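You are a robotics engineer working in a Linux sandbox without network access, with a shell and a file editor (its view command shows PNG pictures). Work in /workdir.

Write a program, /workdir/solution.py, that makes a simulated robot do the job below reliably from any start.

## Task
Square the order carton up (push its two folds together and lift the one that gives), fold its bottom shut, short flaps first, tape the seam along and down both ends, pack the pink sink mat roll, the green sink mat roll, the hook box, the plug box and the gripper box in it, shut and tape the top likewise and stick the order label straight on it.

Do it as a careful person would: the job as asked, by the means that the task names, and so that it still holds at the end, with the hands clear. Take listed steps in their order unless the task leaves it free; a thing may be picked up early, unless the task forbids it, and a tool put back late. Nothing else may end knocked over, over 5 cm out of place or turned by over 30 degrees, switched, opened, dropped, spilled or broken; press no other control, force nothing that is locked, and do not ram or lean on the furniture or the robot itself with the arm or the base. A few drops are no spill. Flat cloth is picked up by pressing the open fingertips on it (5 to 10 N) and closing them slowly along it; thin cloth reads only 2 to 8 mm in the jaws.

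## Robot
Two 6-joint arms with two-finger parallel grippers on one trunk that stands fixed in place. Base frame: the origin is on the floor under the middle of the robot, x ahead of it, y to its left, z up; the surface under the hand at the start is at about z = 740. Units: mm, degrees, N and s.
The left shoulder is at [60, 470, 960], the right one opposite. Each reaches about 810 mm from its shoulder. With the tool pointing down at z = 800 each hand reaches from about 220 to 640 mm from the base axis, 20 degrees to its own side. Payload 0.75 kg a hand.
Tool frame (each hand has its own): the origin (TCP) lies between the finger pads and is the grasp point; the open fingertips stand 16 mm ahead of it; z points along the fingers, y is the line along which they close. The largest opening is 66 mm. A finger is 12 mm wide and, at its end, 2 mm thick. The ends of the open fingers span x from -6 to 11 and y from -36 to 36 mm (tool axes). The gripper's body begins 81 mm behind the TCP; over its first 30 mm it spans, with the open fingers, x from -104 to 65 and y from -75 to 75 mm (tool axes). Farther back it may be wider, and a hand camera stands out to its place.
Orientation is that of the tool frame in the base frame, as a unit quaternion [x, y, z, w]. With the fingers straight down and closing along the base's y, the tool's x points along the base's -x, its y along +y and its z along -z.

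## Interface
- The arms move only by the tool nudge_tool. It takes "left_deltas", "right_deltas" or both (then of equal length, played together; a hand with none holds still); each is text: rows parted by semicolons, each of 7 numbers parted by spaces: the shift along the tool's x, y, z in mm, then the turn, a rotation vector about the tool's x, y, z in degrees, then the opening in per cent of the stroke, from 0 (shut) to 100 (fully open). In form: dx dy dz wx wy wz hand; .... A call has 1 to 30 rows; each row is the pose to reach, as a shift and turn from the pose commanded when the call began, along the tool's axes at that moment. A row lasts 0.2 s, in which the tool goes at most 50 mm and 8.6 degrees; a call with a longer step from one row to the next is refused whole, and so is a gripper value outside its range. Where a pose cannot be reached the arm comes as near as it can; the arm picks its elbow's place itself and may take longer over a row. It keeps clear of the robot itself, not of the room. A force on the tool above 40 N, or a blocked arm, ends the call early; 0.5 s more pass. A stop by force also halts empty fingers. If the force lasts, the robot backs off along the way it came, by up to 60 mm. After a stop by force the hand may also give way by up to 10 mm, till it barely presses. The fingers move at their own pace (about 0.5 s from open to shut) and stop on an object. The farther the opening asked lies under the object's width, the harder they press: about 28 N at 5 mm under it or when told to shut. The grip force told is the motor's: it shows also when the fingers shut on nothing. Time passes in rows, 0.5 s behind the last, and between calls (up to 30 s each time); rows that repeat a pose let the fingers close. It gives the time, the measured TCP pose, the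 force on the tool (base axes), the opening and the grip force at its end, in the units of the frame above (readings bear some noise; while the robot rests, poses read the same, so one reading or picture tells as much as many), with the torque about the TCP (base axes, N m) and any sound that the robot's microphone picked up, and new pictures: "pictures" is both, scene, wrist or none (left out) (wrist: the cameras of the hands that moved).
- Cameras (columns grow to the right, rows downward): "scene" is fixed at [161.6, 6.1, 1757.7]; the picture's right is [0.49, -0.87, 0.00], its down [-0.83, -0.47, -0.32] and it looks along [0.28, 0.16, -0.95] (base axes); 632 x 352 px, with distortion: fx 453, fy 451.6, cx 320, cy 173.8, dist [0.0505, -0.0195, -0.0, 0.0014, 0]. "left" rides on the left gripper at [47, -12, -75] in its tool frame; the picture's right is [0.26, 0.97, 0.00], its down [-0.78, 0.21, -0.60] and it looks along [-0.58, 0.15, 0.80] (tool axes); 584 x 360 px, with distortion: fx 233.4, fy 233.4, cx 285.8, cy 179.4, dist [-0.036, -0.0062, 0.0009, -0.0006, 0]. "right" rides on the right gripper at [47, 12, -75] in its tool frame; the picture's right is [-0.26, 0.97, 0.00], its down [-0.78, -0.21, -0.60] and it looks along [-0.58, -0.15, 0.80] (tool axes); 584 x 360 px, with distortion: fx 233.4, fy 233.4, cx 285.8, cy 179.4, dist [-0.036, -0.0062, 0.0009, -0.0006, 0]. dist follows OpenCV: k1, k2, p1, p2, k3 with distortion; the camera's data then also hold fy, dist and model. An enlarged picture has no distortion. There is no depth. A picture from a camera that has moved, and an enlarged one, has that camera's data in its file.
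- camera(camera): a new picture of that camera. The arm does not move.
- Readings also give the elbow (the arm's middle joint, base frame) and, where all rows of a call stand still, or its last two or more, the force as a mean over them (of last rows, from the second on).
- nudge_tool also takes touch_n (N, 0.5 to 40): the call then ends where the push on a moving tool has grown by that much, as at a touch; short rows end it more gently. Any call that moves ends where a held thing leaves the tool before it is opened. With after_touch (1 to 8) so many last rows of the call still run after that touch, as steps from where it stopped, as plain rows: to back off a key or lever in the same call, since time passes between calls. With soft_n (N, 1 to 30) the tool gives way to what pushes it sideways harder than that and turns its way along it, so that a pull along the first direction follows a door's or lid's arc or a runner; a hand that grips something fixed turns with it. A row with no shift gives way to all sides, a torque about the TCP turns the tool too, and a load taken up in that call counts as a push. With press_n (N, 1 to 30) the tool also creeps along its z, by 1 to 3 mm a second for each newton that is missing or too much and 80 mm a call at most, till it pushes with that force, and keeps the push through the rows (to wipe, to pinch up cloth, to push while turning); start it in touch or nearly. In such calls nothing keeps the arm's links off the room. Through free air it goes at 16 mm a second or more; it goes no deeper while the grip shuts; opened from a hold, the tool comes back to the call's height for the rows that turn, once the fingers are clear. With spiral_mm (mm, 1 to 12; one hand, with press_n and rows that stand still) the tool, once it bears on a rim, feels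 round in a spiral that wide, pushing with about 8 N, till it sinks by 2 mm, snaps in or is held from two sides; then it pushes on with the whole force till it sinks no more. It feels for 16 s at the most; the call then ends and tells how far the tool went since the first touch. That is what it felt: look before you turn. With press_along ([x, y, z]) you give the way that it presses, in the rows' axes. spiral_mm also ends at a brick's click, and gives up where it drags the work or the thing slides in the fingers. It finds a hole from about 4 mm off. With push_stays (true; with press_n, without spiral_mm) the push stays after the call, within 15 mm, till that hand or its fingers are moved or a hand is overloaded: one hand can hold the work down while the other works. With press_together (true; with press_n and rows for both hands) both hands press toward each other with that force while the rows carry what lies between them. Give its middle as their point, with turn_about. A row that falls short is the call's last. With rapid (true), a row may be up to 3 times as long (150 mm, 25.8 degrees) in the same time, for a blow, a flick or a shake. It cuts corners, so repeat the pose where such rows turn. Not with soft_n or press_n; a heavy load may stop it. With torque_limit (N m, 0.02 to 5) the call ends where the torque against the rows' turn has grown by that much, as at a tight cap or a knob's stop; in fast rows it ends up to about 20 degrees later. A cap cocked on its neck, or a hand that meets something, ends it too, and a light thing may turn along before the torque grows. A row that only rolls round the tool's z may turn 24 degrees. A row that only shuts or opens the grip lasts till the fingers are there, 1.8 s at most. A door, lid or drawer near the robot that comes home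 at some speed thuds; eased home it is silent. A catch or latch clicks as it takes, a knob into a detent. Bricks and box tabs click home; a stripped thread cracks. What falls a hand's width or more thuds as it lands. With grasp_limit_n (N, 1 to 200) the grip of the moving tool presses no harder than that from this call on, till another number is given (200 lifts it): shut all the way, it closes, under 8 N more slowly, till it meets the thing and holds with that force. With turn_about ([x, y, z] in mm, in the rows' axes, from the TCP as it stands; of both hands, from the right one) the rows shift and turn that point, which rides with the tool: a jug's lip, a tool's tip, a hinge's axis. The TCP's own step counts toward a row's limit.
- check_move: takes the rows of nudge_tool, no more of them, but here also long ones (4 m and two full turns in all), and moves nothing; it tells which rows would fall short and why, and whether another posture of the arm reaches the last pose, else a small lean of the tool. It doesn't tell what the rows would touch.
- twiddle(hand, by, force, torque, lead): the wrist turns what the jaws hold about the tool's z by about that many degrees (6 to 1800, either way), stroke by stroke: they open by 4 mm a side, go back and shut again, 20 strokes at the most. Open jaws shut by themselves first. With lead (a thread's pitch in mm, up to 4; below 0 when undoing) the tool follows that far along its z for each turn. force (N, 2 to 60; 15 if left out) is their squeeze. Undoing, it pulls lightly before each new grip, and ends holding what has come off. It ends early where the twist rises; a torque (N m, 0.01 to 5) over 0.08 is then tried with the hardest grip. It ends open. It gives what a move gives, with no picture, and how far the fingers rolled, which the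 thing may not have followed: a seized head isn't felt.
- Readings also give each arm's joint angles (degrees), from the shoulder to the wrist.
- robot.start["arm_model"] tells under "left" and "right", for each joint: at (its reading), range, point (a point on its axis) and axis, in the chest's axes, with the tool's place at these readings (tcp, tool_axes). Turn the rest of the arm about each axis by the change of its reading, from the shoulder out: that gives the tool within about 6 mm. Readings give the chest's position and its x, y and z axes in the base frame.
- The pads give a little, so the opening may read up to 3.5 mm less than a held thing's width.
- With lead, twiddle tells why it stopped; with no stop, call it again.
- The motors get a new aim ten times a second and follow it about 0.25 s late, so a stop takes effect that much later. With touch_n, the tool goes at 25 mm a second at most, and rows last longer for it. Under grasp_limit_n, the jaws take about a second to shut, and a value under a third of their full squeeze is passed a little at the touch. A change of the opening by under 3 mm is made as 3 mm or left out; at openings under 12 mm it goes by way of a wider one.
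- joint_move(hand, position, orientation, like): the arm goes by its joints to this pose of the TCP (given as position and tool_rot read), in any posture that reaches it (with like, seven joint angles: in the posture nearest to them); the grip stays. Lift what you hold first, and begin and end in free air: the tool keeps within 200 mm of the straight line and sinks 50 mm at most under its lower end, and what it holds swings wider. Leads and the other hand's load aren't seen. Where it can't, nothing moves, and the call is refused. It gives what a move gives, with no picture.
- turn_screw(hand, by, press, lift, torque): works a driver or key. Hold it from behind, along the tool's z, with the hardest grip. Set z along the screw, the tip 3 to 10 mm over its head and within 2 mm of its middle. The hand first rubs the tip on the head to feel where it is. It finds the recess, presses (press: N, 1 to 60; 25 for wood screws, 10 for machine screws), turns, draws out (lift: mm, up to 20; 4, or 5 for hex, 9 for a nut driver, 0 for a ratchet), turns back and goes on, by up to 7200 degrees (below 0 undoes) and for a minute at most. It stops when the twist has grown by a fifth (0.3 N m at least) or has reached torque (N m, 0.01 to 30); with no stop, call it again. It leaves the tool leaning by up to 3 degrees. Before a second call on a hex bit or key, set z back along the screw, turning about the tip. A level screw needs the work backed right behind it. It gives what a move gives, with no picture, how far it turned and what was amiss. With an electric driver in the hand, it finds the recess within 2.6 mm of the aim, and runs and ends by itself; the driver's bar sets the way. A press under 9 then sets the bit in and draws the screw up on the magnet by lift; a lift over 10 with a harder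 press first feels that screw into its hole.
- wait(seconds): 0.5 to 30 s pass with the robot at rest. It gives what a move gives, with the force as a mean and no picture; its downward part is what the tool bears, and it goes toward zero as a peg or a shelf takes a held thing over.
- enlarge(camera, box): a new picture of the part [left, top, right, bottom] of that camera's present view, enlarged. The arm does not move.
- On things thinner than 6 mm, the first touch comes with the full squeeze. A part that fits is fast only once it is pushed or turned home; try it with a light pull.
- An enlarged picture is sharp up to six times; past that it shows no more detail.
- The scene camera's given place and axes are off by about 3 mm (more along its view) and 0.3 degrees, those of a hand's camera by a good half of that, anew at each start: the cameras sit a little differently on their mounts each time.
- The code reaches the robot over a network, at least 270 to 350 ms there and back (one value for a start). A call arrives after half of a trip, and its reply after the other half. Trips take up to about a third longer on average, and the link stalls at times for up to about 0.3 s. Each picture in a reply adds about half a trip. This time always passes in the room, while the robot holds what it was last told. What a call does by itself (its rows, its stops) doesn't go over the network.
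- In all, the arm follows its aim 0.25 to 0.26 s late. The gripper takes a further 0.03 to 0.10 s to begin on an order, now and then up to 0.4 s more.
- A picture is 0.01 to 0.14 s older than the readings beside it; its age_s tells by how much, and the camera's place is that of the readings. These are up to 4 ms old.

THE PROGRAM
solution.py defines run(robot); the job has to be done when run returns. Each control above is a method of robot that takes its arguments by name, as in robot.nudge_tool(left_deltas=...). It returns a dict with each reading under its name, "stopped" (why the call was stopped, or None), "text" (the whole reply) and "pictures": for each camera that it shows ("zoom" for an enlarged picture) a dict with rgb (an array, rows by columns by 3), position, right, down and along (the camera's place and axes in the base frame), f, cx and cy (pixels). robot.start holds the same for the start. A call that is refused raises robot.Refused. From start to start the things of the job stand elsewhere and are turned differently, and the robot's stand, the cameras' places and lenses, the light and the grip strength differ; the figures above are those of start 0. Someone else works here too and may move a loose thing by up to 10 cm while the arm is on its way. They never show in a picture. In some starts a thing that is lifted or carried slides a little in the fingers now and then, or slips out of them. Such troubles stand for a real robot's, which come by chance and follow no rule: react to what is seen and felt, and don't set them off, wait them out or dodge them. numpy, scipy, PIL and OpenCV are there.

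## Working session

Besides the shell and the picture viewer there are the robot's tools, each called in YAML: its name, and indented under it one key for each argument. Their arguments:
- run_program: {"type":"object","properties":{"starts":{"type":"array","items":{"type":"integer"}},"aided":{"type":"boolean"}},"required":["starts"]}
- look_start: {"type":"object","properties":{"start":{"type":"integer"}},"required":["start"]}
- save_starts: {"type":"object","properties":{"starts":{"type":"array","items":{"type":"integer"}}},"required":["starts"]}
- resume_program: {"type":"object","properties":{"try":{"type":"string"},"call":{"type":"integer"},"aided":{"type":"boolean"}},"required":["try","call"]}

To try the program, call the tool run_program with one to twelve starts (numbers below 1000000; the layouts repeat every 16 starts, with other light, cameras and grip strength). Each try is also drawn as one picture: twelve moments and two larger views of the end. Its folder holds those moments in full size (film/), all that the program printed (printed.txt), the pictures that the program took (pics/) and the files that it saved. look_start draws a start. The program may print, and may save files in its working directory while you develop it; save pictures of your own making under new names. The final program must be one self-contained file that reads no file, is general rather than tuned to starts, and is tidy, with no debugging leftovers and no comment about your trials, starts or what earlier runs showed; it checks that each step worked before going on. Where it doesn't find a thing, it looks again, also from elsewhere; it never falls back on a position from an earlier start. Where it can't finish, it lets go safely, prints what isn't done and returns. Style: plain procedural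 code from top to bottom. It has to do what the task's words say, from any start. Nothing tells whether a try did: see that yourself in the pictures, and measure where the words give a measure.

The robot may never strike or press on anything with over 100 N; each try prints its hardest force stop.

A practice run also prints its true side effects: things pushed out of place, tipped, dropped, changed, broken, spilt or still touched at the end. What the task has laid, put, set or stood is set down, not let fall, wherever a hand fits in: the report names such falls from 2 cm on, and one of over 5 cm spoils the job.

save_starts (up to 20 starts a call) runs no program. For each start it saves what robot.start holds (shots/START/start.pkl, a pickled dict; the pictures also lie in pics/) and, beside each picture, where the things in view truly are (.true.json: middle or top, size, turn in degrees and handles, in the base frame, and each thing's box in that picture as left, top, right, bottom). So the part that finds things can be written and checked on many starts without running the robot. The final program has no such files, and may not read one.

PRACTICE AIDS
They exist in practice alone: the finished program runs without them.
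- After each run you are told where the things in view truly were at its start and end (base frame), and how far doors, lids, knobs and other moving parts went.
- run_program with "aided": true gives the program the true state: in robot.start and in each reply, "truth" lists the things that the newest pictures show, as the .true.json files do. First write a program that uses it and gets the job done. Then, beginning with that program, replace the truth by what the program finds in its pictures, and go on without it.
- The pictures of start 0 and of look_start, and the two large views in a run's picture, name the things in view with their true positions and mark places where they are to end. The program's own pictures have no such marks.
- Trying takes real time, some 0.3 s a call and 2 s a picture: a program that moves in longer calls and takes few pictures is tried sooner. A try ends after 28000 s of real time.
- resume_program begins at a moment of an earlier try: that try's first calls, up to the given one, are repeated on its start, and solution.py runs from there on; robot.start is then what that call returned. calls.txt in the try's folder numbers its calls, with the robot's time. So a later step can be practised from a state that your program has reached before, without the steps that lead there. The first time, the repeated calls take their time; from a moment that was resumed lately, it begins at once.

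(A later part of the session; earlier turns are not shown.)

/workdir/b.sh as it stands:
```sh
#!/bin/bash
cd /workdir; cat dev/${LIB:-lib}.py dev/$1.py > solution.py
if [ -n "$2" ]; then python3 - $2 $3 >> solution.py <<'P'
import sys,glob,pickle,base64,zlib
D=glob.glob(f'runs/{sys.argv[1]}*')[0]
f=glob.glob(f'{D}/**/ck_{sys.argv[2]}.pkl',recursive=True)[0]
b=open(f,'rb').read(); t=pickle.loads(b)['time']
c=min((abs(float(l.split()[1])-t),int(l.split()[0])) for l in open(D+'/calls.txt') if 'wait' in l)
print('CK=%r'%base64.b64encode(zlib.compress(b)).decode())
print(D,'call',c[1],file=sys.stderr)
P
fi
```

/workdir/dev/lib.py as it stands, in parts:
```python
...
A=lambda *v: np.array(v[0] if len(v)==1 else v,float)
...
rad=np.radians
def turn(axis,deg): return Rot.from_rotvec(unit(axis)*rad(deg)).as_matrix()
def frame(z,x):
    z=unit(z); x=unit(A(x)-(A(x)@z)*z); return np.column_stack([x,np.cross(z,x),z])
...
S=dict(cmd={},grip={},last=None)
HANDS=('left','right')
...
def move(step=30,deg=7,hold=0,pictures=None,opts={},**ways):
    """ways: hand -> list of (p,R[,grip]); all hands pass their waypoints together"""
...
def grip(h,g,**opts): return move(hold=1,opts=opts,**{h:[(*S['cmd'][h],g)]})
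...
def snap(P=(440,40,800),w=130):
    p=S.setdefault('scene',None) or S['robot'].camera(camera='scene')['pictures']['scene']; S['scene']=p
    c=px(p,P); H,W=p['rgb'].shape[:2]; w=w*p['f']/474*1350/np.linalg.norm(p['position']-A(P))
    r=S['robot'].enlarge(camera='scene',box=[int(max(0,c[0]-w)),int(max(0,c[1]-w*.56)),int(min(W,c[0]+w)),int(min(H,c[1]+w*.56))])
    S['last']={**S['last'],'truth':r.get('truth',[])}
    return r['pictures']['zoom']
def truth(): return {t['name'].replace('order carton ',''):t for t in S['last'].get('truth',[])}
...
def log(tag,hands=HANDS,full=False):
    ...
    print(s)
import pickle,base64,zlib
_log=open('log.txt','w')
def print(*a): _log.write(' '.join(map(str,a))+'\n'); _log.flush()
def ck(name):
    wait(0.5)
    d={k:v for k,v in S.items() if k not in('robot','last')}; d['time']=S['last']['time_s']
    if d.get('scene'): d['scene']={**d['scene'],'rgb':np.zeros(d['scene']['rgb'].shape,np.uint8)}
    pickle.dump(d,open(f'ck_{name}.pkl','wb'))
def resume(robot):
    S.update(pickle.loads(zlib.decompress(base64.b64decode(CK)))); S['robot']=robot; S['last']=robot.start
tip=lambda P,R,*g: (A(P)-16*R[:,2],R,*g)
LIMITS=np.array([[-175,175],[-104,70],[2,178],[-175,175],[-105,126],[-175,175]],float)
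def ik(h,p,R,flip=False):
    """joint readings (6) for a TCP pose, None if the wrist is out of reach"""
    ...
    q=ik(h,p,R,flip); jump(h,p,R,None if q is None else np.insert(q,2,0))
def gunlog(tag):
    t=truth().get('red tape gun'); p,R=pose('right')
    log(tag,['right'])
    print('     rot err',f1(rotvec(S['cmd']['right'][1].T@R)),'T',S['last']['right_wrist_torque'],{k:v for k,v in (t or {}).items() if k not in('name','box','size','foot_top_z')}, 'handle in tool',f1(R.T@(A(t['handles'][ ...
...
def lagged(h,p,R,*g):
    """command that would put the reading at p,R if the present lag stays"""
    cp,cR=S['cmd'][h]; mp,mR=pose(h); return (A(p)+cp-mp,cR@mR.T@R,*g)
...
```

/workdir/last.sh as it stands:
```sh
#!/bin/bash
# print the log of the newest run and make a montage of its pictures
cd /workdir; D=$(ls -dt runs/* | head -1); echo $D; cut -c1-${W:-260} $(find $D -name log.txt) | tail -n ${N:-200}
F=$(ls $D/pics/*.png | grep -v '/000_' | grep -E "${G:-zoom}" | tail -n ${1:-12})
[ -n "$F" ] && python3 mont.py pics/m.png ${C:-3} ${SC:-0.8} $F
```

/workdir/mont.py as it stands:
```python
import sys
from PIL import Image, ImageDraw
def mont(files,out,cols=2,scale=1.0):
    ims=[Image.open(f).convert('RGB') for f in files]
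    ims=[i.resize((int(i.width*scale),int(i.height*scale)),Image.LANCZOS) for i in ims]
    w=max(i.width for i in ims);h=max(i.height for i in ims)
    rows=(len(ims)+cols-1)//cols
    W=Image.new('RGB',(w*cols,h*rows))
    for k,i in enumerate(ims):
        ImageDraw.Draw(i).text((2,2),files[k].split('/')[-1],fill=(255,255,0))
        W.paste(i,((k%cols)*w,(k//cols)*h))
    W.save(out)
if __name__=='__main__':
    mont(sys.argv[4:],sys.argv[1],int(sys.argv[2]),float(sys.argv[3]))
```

View /workdir/pics/m.png

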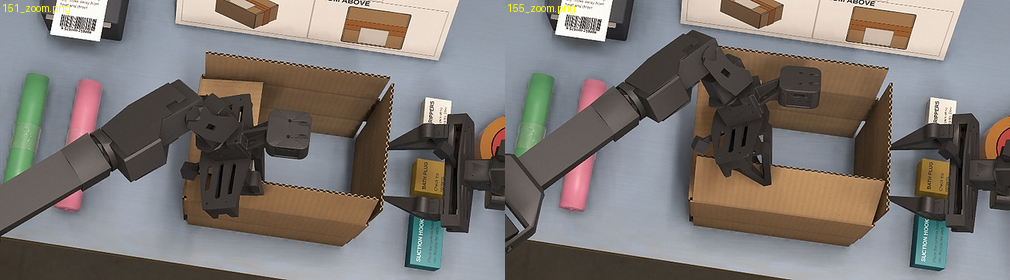

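```bash
cd /workdir
cat > dev/model.py <<'E'
"""offline clearance model: gripper point clouds against boxes"""
import numpy as np, itertools, os
os.chdir('/tmp')
exec(open('/workdir/dev/lib.py').read().split('import pickle,base64')[0])
src=open('/workdir/dev/lib.py').read(); exec(src[src.index('tip=lambda'):src.index('def gunlog')])
def boxpts(lo,hi,step=9):
    g=[np.linspace(l,h,max(2,int(np.ceil((h-l)/step))+1)) for l,h in zip(lo,hi)]
    P=np.array(list(itertools.product(*g))); on=((P==lo)|(P==hi)).any(1); return P[on]
def parts(h,g):
    s=1 if h=='left' else -1; w=33*g/100; out={}
    F=[]
    for z in np.arange(16,-74,-6.):
        t=min(1,(16-z)/66); x0,x1=-6-24*t,11+19*t; th=2+30*t
        for x in np.linspace(x0,x1,5):
            for y in (0,th/2,th): F.append((x,w+y,z))
    F=np.array(F); out['f+']=F; out['f-']=F*[1,-1,1]
    out['rail']=boxpts((-25,-76,-105),(25,76,-73))
    out['d405']=np.vstack([boxpts((-104,-22,-140),(-60,22,-90)),boxpts((-60,-15,-135),(-25,15,-105))])
    out['cam']=boxpts((25,-12*s-12,-100),(68,-12*s+12,-72))
    out['body']=boxpts((-35,-35,-235),(35,35,-105),14)
    return out
def cloud(h,p,R,g=0):
    out={k:v@R.T+p for k,v in parts(h,g).items()}
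    q=ik(h,p,R)
    if q is not None:
        s=1 if h=='left' else -1; w=p-199.7*R[:,2]; az=rad(-s*q[0]); fo=rad(q[1]+q[2])
        d=A(np.cos(az)*np.sin(fo),np.sin(az)*np.sin(fo),np.cos(fo)); F=frame(d,Z+.01*X)
        out['arm']=boxpts((-22,-25,-300),(22,25,0),16)@F.T+w
    return out
def boxdist(P,c,M,half):
    d=np.abs((P-c)@M)-half; return (np.linalg.norm(np.maximum(d,0),axis=1)+np.minimum(d.max(1),0)).min()
def panels(C,ang,M=np.eye(3)):
    """C: centre of the short hinge plane; ang: near, far, left, right flap angles"""
    out={}
    for k,n,dist,half,dz,a in (('near',X,122,81,0,ang[0]),('far',-X,122,81,0,ang[1]),('left',-Y,86.5,121,4,ang[2]),('right',Y,86.5,121,4,ang[3])):
        n=M@n; H=C-n*dist+dz*Z; d=np.sin(rad(a))*n+np.cos(rad(a))*Z; t=np.cross(Z,n)
        out[k+'F']=(H+43*d,np.column_stack([d,t,np.cross(d,t)]),A(43,half,2))
        out[k+'W']=(H-50*Z,np.column_stack([Z,t,n]),A(50,half+4,2))
    out['table']=(A(600,0,690),np.eye(3),A(335,600,50)); out['plat']=(A(0,0,700),np.eye(3),A(185,600,133))
    return out
def check(tag,poses,boxes,skip=(),lim=20):
    from scipy.spatial import cKDTree
    cl={h:cloud(h,*v) for h,v in poses.items()}; res=[]
    for h,c in cl.items():
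        for k,P in c.items():
            for b,B in boxes.items():
                if (h[0]+k[0],b) in skip: continue
                d=boxdist(P,*B)
                if d<lim: res.append((round(d),f'{h[0]}.{k}-{b}'))
    if len(cl)==2:
        for k,P in cl['left'].items():
            T=cKDTree(P)
            for j,Q in cl['right'].items():
                d=T.query(Q)[0].min()
                if d<lim+10: res.append((round(d),f'l.{k}-r.{j}'))
    rs=' '.join(f"{h[0]}:{np.linalg.norm(v[0]-199.7*v[1][:,2]-A(60,470 if h=='left' else -470,960)):.0f}{'' if ik(h,*v[:2]) is None else np.round(ik(h,*v[:2])[3:]).astype(int).tolist()}" for h,v in poses.items())
    print(tag,rs,' '.join(f'{n}={d}' for d,n in sorted(res)[:5]))
E
cat > dev/flap.py <<'E'
class Flap:
    """hinge point H, inward direction n, side t toward which the wrist tilts"""
    def __init__(f,H,n,t,s,tilt,cam): f.H=A(H)+s*A(t); f.n=A(n); f.t=A(t); f.tilt=tilt; f.cam=cam
    def d(f,a): return np.sin(rad(a))*f.n+np.cos(rad(a))*Z
    def R(f,a,b=None):
        b=rad(f.tilt if b is None else b); d=f.d(a)
        return frame(-np.cos(b)*d-np.sin(b)*f.t,f.cam*(np.cos(b)*f.t-np.sin(b)*d))
    def pinch(f,a,g=0,r=64): return f.H+r*f.d(a),f.R(a),g
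    def push(f,a,lean,g,r=55,b=None,out=2):
        R=f.R(lean,b); return f.H+r*f.d(a)+out*f.d(a-90)-16*R[:,2]+33*g/100*f.d(lean+90),R,g
E
cat > /tmp/t1.py <<'E'
exec(open('/workdir/dev/model.py').read()); exec(open('/workdir/dev/flap.py').read())
for zh in (923,840):
  C=A(400,0,zh); print('---',zh)
  near=Flap(C-122*X,X,Y,0,30,1); far=Flap(C+122*X,-X,-Y,20,40,1)
  for a in (0,20,40): check(f'near{a}',{'left':near.pinch(a)},panels(C,(a,0,-50,-50)),[('lf','nearF')])
  for a,l in ((45,25),(70,5),(90,-10),(122,-10)): check(f'nearp{a}',{'left':near.push(a,l,60)},panels(C,(a,0,-50,-50)),[('lf','nearF')])
  for a in (0,20,40): check(f'far{a}',{'right':far.pinch(a)},panels(C,(67,a,-50,-50)),[('rf','farF')])
  for a,l in ((45,25),(70,5),(90,0),(122,0)): check(f'farp{a}',{'right':far.push(a,l,60,b=30)},panels(C,(67,a,-50,-50)),[('rf','farF')])
  W=tip(C+A(0,32,-15),turn(X,-22)@frame(-Z,Y),100)
  r=Flap(C+A(0,-86.5,4),Y,-X,80,35,-1)
  sk=[('lf','nearF'),('lf','farF'),('rf','rightF')]
  for a in (-50,0,30): check(f'r{a}',{'left':W,'right':r.pinch(a)},panels(C,(100,100,-50,a)),sk)
  for a,l in ((40,20),(65,-10),(90,-30)): check(f'rp{a}',{'left':W,'right':r.push(a,l,40)},panels(C,(100,100,-50,a)),sk)
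  l_=Flap(C+A(0,86.5,4),-Y,-X,40,35,1)
  Hh=tip(C+A(40,-45,8),turn(X,50)@frame(-Z,-Y),0)
  for a in (-50,0,30): check(f'l{a}',{'right':Hh,'left':l_.pinch(a)},panels(C,(90,90,a,90)),[('lf','leftF'),('rf','rightF')])
  for a,l,g in ((40,20,40),(65,5,70),(90,0,100)): check(f'lp{a}',{'right':Hh,'left':l_.push(a,l,g,r=52)},panels(C,(90,90,a,90)),[('lf','leftF'),('rf','rightF')])
E
python3 /tmp/t1.py
```

```text
--- 923
near0 l:474[19, 51, -39] l.cam-nearF=12
near20 l:511[36, 69, -44] l.cam-nearF=12
near40 l:543[49, 85, -41] l.cam-nearF=12
nearp45 l:531[39, 75, -46] 
nearp70 l:502[27, 57, -50] 
nearp90 l:471[15, 40, -47] l.cam-leftF=17
nearp122 l:458[16, 35, -49] l.cam-leftF=-2 l.f--nearW=11 l.cam-leftW=15
far0 r:591[34, 72, -59] r.cam-farF=16 r.rail-farF=19
far20 r:531[29, 43, -73] r.cam-farF=16 r.rail-farF=19
far40 r:473[26, 14, -82] r.cam-rightF=7 r.cam-farF=16 r.rail-farF=19 r.rail-rightF=19
farp45 r:501[8, 37, -55] r.cam-rightF=18
farp70 r:535[22, 58, -57] r.cam-rightF=17
farp90 r:539[26, 60, -58] r.cam-rightF=5
farp122 r:536[27, 57, -60] r.cam-rightF=-2 r.f+-rightF=11 r.f--rightF=11 r.f+-rightW=12 r.f--rightW=12
r-50 l:515[17, 59, -51] r:279[-140, 10, 29] l.cam-leftF=0 l.f+-leftF=19 l.f+-leftW=19 l.f--leftF=19 l.f--leftW=19
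r0 l:515[17, 59, -51] r:454[-36, 65, -97] l.cam-leftF=0 l.f+-leftF=19 l.f+-leftW=19 l.f--leftF=19 l.f--leftW=19
r30 l:515[17, 59, -51] r:543[-42, 97, -115] l.cam-leftF=0 l.f+-leftF=19 l.f+-leftW=19 l.f--leftF=19 l.f--leftW=19
rp40 l:515[17, 59, -51] r:537[-39, 90, -108] l.cam-leftF=0 l.f+-leftF=19 l.f+-leftW=19 l.f--leftF=19 l.f--leftW=19
rp65 l:515[17, 59, -51] r:468[-37, 56, -88] l.cam-leftF=0 l.f+-leftF=19 l.f+-leftW=19 l.f--leftF=19 l.f--leftW=19
rp90 l:515[17, 59, -51] r:407[-51, 30, -63] l.cam-leftF=0 r.f+-nearF=6 r.f+-nearW=13 l.f+-leftF=19 l.f+-leftW=19
l-50 r:473[58, 48, -90] l:302[-174, 7, -121] r.f+-farF=-2 r.f--farF=-2 l.cam-leftF=8 r.f+-rightW=9 r.f--rightW=9
l0 r:473[58, 48, -90] l:468[-35, 63, 77] r.f+-farF=-2 r.f--farF=-2 l.cam-leftF=8 r.f+-rightW=9 r.f--rightW=9
l30 r:473[58, 48, -90] l:556[-43, 96, 60] r.f+-farF=-2 r.f--farF=-2 l.cam-leftF=8 r.f+-rightW=9 r.f--rightW=9
lp40 r:473[58, 48, -90] l:546[-39, 88, 67] r.f+-farF=-2 r.f--farF=-2 r.f+-rightW=9 r.f--rightW=9 l.cam-leftF=16
lp65 r:473[58, 48, -90] l:527[-36, 73, 77] r.f+-farF=-2 r.f--farF=-2 r.f+-rightW=9 r.f--rightW=9 l.f--rightF=11
lp90 r:473[58, 48, -90] l:521[-36, 66, 82] l.f+-nearF=-2 l.f--nearF=-2 l.f--rightF=-2 r.f+-farF=-2 r.f--farF=-2
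--- 840
near0 l:445[24, 38, -47] l.cam-nearF=12
near20 l:487[40, 58, -53] l.cam-nearF=12
near40 l:527[50, 77, -50] l.cam-nearF=12
nearp45 l:512[42, 66, -55] 
nearp70 l:481[32, 46, -58] 
nearp90 l:451[21, 28, -55] l.cam-leftF=17
nearp122 l:443[24, 23, -58] l.cam-leftF=-2 l.f--nearW=11 l.cam-leftW=15
far0 r:571[37, 60, -68] r.cam-farF=16 r.rail-farF=19
far20 r:511[38, 32, -84] r.cam-farF=16 r.rail-farF=19
far40 r:458[85, 6, -142] r.cam-rightF=7 r.cam-farF=16 r.rail-farF=19 r.rail-rightF=19
farp45 r:481[11, 24, -59] r.cam-rightF=18
farp70 r:515[26, 46, -64] r.cam-rightF=17
farp90 r:521[29, 50, -65] r.cam-rightF=5
farp122 r:524[31, 47, -67] r.cam-rightF=-2 r.f+-rightF=11 r.f--rightF=11 r.f+-rightW=12 r.f--rightW=12
r-50 l:497[20, 48, -55] r:257[-166, 28, 56] l.cam-leftF=0 l.f+-leftF=19 l.f+-leftW=19 l.f--leftF=19 l.f--leftW=19
r0 l:497[20, 48, -55] r:425[-42, 54, -87] l.cam-leftF=0 l.f+-leftF=19 l.f+-leftW=19 l.f--leftF=19 l.f--leftW=19
r30 l:497[20, 48, -55] r:524[-42, 87, -107] l.cam-leftF=0 l.f+-leftF=19 l.f+-leftW=19 l.f--leftF=19 l.f--leftW=19
rp40 l:497[20, 48, -55] r:516[-40, 80, -100] l.cam-leftF=0 l.f+-leftF=19 l.f+-leftW=19 l.f--leftF=19 l.f--leftW=19
rp65 l:497[20, 48, -55] r:445[-44, 46, -77] l.cam-leftF=0 l.f+-leftF=19 l.f+-leftW=19 l.f--leftF=19 l.f--leftW=19
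rp90 l:497[20, 48, -55] r:389[-75, 24, -36] l.cam-leftF=0 r.f+-nearF=6 r.f+-nearW=13 l.f+-leftF=19 l.f+-leftW=19
l-50 r:461[69, 43, -105] l:281[-178, 25, -117] r.f+-farF=-2 r.f--farF=-2 l.cam-leftF=8 r.f+-rightW=9 r.f--rightW=9
l0 r:461[69, 43, -105] l:440[-41, 52, 88] r.f+-farF=-2 r.f--farF=-2 l.cam-leftF=8 r.f+-rightW=9 r.f--rightW=9
l30 r:461[69, 43, -105] l:537[-43, 87, 69] r.f+-farF=-2 r.f--farF=-2 l.cam-leftF=8 r.f+-rightW=9 r.f--rightW=9
lp40 r:461[69, 43, -105] l:526[-40, 78, 76] r.f+-farF=-2 r.f--farF=-2 r.f+-rightW=9 r.f--rightW=9 l.cam-leftF=16
lp65 r:461[69, 43, -105] l:507[-39, 63, 85] r.f+-farF=-2 r.f--farF=-2 r.f+-rightW=9 r.f--rightW=9 l.f--rightF=11
lp90 r:461[69, 43, -105] l:504[-40, 57, 90] l.f+-nearF=-2 l.f--nearF=-2 l.f--rightF=-2 r.f+-farF=-2 r.f--farF=-2
```

```bash
cd /workdir
cat dev/flap.py >> dev/lib.py
cat >> dev/lib.py <<'E'
def up(w,dz=7): return (w[0]+dz*Z,*w[1:])
def back(w,d): return (w[0]-d*w[1][:,2],*w[1:])
def go(h,*ws,**k): return move(**{h:[up(w) for w in ws]},**k)
def here(h,*g): return (S['cmd'][h][0]-7*Z,S['cmd'][h][1],*g)
def where():
    """carton centre and yaw from the truth"""
    T=truth(); out=[]
    for k,t in T.items():
        if 'pivot' in t and ('wall' in k): out.append(f"{k[:2]}W{np.round(t['centre']).astype(int).tolist()}")
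    return ' '.join(out)
def L(tag):
    snap(); log(tag); print('     ',where())
E
cat > dev/e13.py <<'E'
def run(robot):
    resume(robot)
    p,R=S['cmd']['right']; H=A(485,-5,927); c0=A(400,-5,927)
    T=turn(Y,10); p1=H+T@(p-H)+A(0,0,35); R1=T@R
    ws=[(p1,R1)]
    for k in range(1,7):
        M=turn(Z,-15*k); ws.append((c0+M@(p1-c0)+A(0,5,0)*k/6,M@R1))
    ws.append((c0+M@(p-c0)+A(0,5,4),M@R))
    move(left=[([330,300,1080],frame([0,-.3,-1],-X),100)])
    move(step=15,deg=4,hold=1,right=ws); L('yawed')
    grip('right',100); L('free')
    ck('d')
    C=A(400,0,923)
    fl={'left':Flap(C+A(0,86.5,4),Y,-X,0,10,1),'right':Flap(C+A(0,-86.5,4),-Y,-X,0,10,1)}
    def both(f,**k): move(**{h:[up(w) for w in f(fl[h])] for h in HANDS},**k)
    both(lambda f:[up(f.push(0,10,100,out=25),70)])
    both(lambda f:[f.push(0,10,100,out=25)],step=15); L('astride')
    both(lambda f:[f.push(a,np.interp(a,[0,60,110],[10,25,25]),100) for a in range(0,111,10)],step=10,hold=1); L('spread')
    both(lambda f:[f.push(a,25,100,out=10) for a in (90,60,30)]+[up(f.push(30,25,100,out=10),80)]); L('rel')
    ck('e')
E
./b.sh e13 020 d
```

```text
runs/020_start15 call 67
```

resume_program:
  try: "020_start15"
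  call: 67
  aided: true

```text
start 15: the program ran to its end; ended at 139 s after 15 calls; force stops 0; side effects: none; picture: runs/026_start15/film.png
truly, at the start (base frame, mm): sink mat roll middle [410.0, 310.0, 760.0], turned 0.0 degrees; order carton inside top [395.0, 120.0, 828.0], turned -90.0 degrees; sink mat roll middle [410.0, 385.0, 760.0], turned 0.0 degrees; hook box middle [345.0, -230.0, 757.0], turned 0.0 degrees; plug box middle [440.0, -230.0, 757.0], turned 0.0 degrees; gripper box middle [530.0, -230.0, 755.0], turned 0.0 degrees; order label middle [620.0, 330.0, 815.0], turned -90.0 degrees; order carton left bottom flap middle [350.0, 155.0, 749.0], turned to 0.0 degrees (shut 90.0, open 0.0); order carton back bottom flap middle [346.0, -50.0, 752.0], turned to 0.0 degrees (shut 90.0, open 0.0); order carton left wall middle [440.0, 155.0, 749.0], turned to 2.0 degrees (shut 90.0, open 0.0); order carton front bottom flap middle [346.0, 120.0, 742.0], turned to 0.0 degrees (shut 90.0, open 0.0); order carton back wall middle [440.0, -50.0, 752.0], turned to 178.0 degrees (shut 90.0, open 0.0); order carton left top flap middle [530.0, 155.0, 749.0], turned to 0.0 degrees (shut 90.0, open 0.0); order carton back top flap middle [534.0, -50.0, 752.0], turned to 0.0 degrees (shut 90.0, open 0.0); order carton front top flap middle [534.0, 120.0, 742.0], turned to 0.0 degrees (shut 90.0, open 0.0); label feeder middle [646.0, 330.0, 777.0], turned -90.0 degrees
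truly, at the end (base frame, mm): order carton middle [297.0, 26.0, 876.0], turned -97.0 degrees; sink mat roll middle [413.0, 302.0, 760.0], turned 0.0 degrees; order carton inside top [383.0, 15.0, 921.0], turned -97.0 degrees; sink mat roll middle [410.0, 385.0, 760.0], turned 0.0 degrees; hook box middle [345.0, -230.0, 757.0], turned 0.0 degrees; plug box middle [440.0, -230.0, 757.0], turned 0.0 degrees; gripper box middle [530.0, -230.0, 755.0], turned 0.0 degrees; order label middle [620.0, 330.0, 815.0], turned -90.0 degrees; order carton back bottom flap middle [463.0, -27.0, 970.0], turned to -0.2 degrees (shut 90.0, open 0.0); order carton right bottom flap middle [364.0, -121.0, 966.0], turned to 0.0 degrees (shut 90.0, open 0.0); order carton front bottom flap middle [298.0, 26.0, 970.0], turned to 1.1 degrees (shut 90.0, open 0.0); order carton back wall middle [463.0, -27.0, 876.0], turned to 100.4 degrees (shut 90.0, open 0.0); order carton left bottom flap middle [396.0, 120.0, 966.0], turned to -0.0 degrees (shut 90.0, open 0.0); order carton right wall middle [364.0, -121.0, 876.0], turned to 79.6 degrees (shut 90.0, open 0.0); order carton left wall middle [396.0, 120.0, 876.0], turned to 79.6 degrees (shut 90.0, open 0.0); order carton back top flap middle [462.0, -26.0, 783.0], turned to 1.0 degrees (shut 90.0, open 0.0)
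truly, parts that move: order carton left bottom flap turns from 90 (shut) to 0 (open) degrees: 0 at the start, 0 to 0 on the way, -0 at the end; order carton back bottom flap turns from 90 (shut) to 0 (open) degrees: 0 at the start, -4.3 to 0 on the way, -0.2 at the end; order carton left wall turns from 90 (shut) to 0 (open) degrees: 2 at the start, 2 to 80 on the way, 79.6 at the end; order carton front bottom flap turns from 90 (shut) to 0 (open) degrees: 0 at the start, 0 to 1.2 on the way, 1.1 at the end; order carton back wall turns from 90 (shut) to 0 (open) degrees: 178 at the start, 100 to 178 on the way, 100.4 at the end; order carton left top flap turns from 90 (shut) to 0 (open) degrees: 0 at the start, 0 to 0 on the way, 0 at the end; order carton back top flap turns from 90 (shut) to 0 (open) degrees: 0 at the start, 0 to 1.1 on the way, 1 at the end; order carton front top flap turns from 90 (shut) to 0 (open) degrees: 0 at the start, 0 to 0 on the way, 0 at the end
```

```bash
cd /workdir; G="zoom|left" C=5 SC=0.55 ./last.sh
```

```text
runs/026_start15
TEXT time_s: 125.0
left_position: [327.9, 302.4, 1073.8]
left_tool_rot: [-0.008, 0.99, -0.14, -0.009]
left_force: [-3.6, 2.8, -2.8]
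left_wrist_torque: [-0.03, -0.01, 0.07]
left_gripper_width: 65.9
left_finger_force: 0.1
left_joint angles: [22.5, -12.5, 0.0, 102.5, 15.3, 84.8, 22.7]
left_elbow: [54.0, 473
yawed t=126.0 | l p=[328, 302, 1074] e=[-2, 2, -6] F=[-3, 1, -2] w=65.9 | r p=[492, -29, 1008] e=[117, 56, 11] F=[-5, -4, -2] w=2.3 || babo=-4 bato=0 bawa=100 frbo=1 lebo=-0 lewa=80 ribo=0 riwa=80 in=[398, 25, 940],-90.0
      baW[478, -5, 889] riW[393, -112, 899] leW[393, 131, 893]
free t=128.1 | l p=[328, 302, 1074] e=[-2, 2, -6] F=[-2, 1, -2] w=65.9 | r p=[493, -28, 1006] e=[118, 56, 9] F=[-1, -1, 0] w=65.9 || babo=-2 bato=1 bawa=100 frbo=1 lebo=-0 lewa=80 ribo=0 riwa=80 in=[396, 22, 921],-92.0
      baW[480, -11, 876] riW[391, -115, 876] leW[398, 128, 876]
TEXT time_s: 130.9
left_position: [334.9, 278.5, 1072.1]
left_tool_rot: [-0.001, 0.991, -0.133, -0.001]
left_force: [-3.5, 2.9, -2.5]
left_wrist_torque: [0.0, 0.09, -0.07]
left_gripper_width: 65.9
left_finger_force: 0.0
left_joint angles: [26.8, -9.6, 0.0, 99.8, 13.8, 83.1, 26.0]
left_elbow: [68.1, 466.0
astride t=132.7 | l p=[329, 270, 1008] e=[-69, 174, 9] F=[0, 0, 3] w=65.9 | r p=[501, -8, 958] e=[103, 89, -40] F=[-5, -7, 8] w=65.9 || babo=-2 bato=1 bawa=100 frbo=1 lebo=-0 lewa=80 ribo=0 riwa=80 in=[397, 23, 921],-92.0
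      baW[480, -10, 876] riW[392, -114, 877] leW[399, 129, 877]
TEXT time_s: 134.3
left_position: [328.3, 275.0, 1003.6]
left_tool_rot: [0.0, 0.991, -0.133, 0.004]
left_force: [2.4, -1.4, 1.7]
left_wrist_torque: [0.04, -0.08, 0.07]
left_gripper_width: 65.9
left_finger_force: 0.1
left_joint angles: [28.1, -9.3, 0.0, 112.7, 14.2, 69.4, 24.0]
left_elbow: [68.9, 465.1, 1
spread t=134.3 | l p=[328, 275, 1004] e=[-69, 100, 86] F=[2, -1, 2] w=65.9 | r p=[503, -6, 959] e=[106, 169, 42] F=[-3, -3, 9] w=65.9 || babo=-2 bato=1 bawa=100 frbo=1 lebo=-0 lewa=80 ribo=0 riwa=80 in=[398, 23, 922],-92.0
      baW[481, -10, 876] riW[392, -114, 877] leW[399, 130, 877]
rel t=136.8 | l p=[347, 221, 1143] e=[-50, 79, 76] F=[-4, 3, -4] w=65.9 | r p=[425, -49, 1062] e=[28, 93, -5] F=[7, 5, 1] w=65.9 || babo=-0 bato=1 bawa=100 frbo=1 lebo=-0 lewa=80 ribo=0 riwa=80 in=[383, 15, 921],-97.0
      baW[463, -27, 876] riW[364, -121, 876] leW[396, 120, 876]
```

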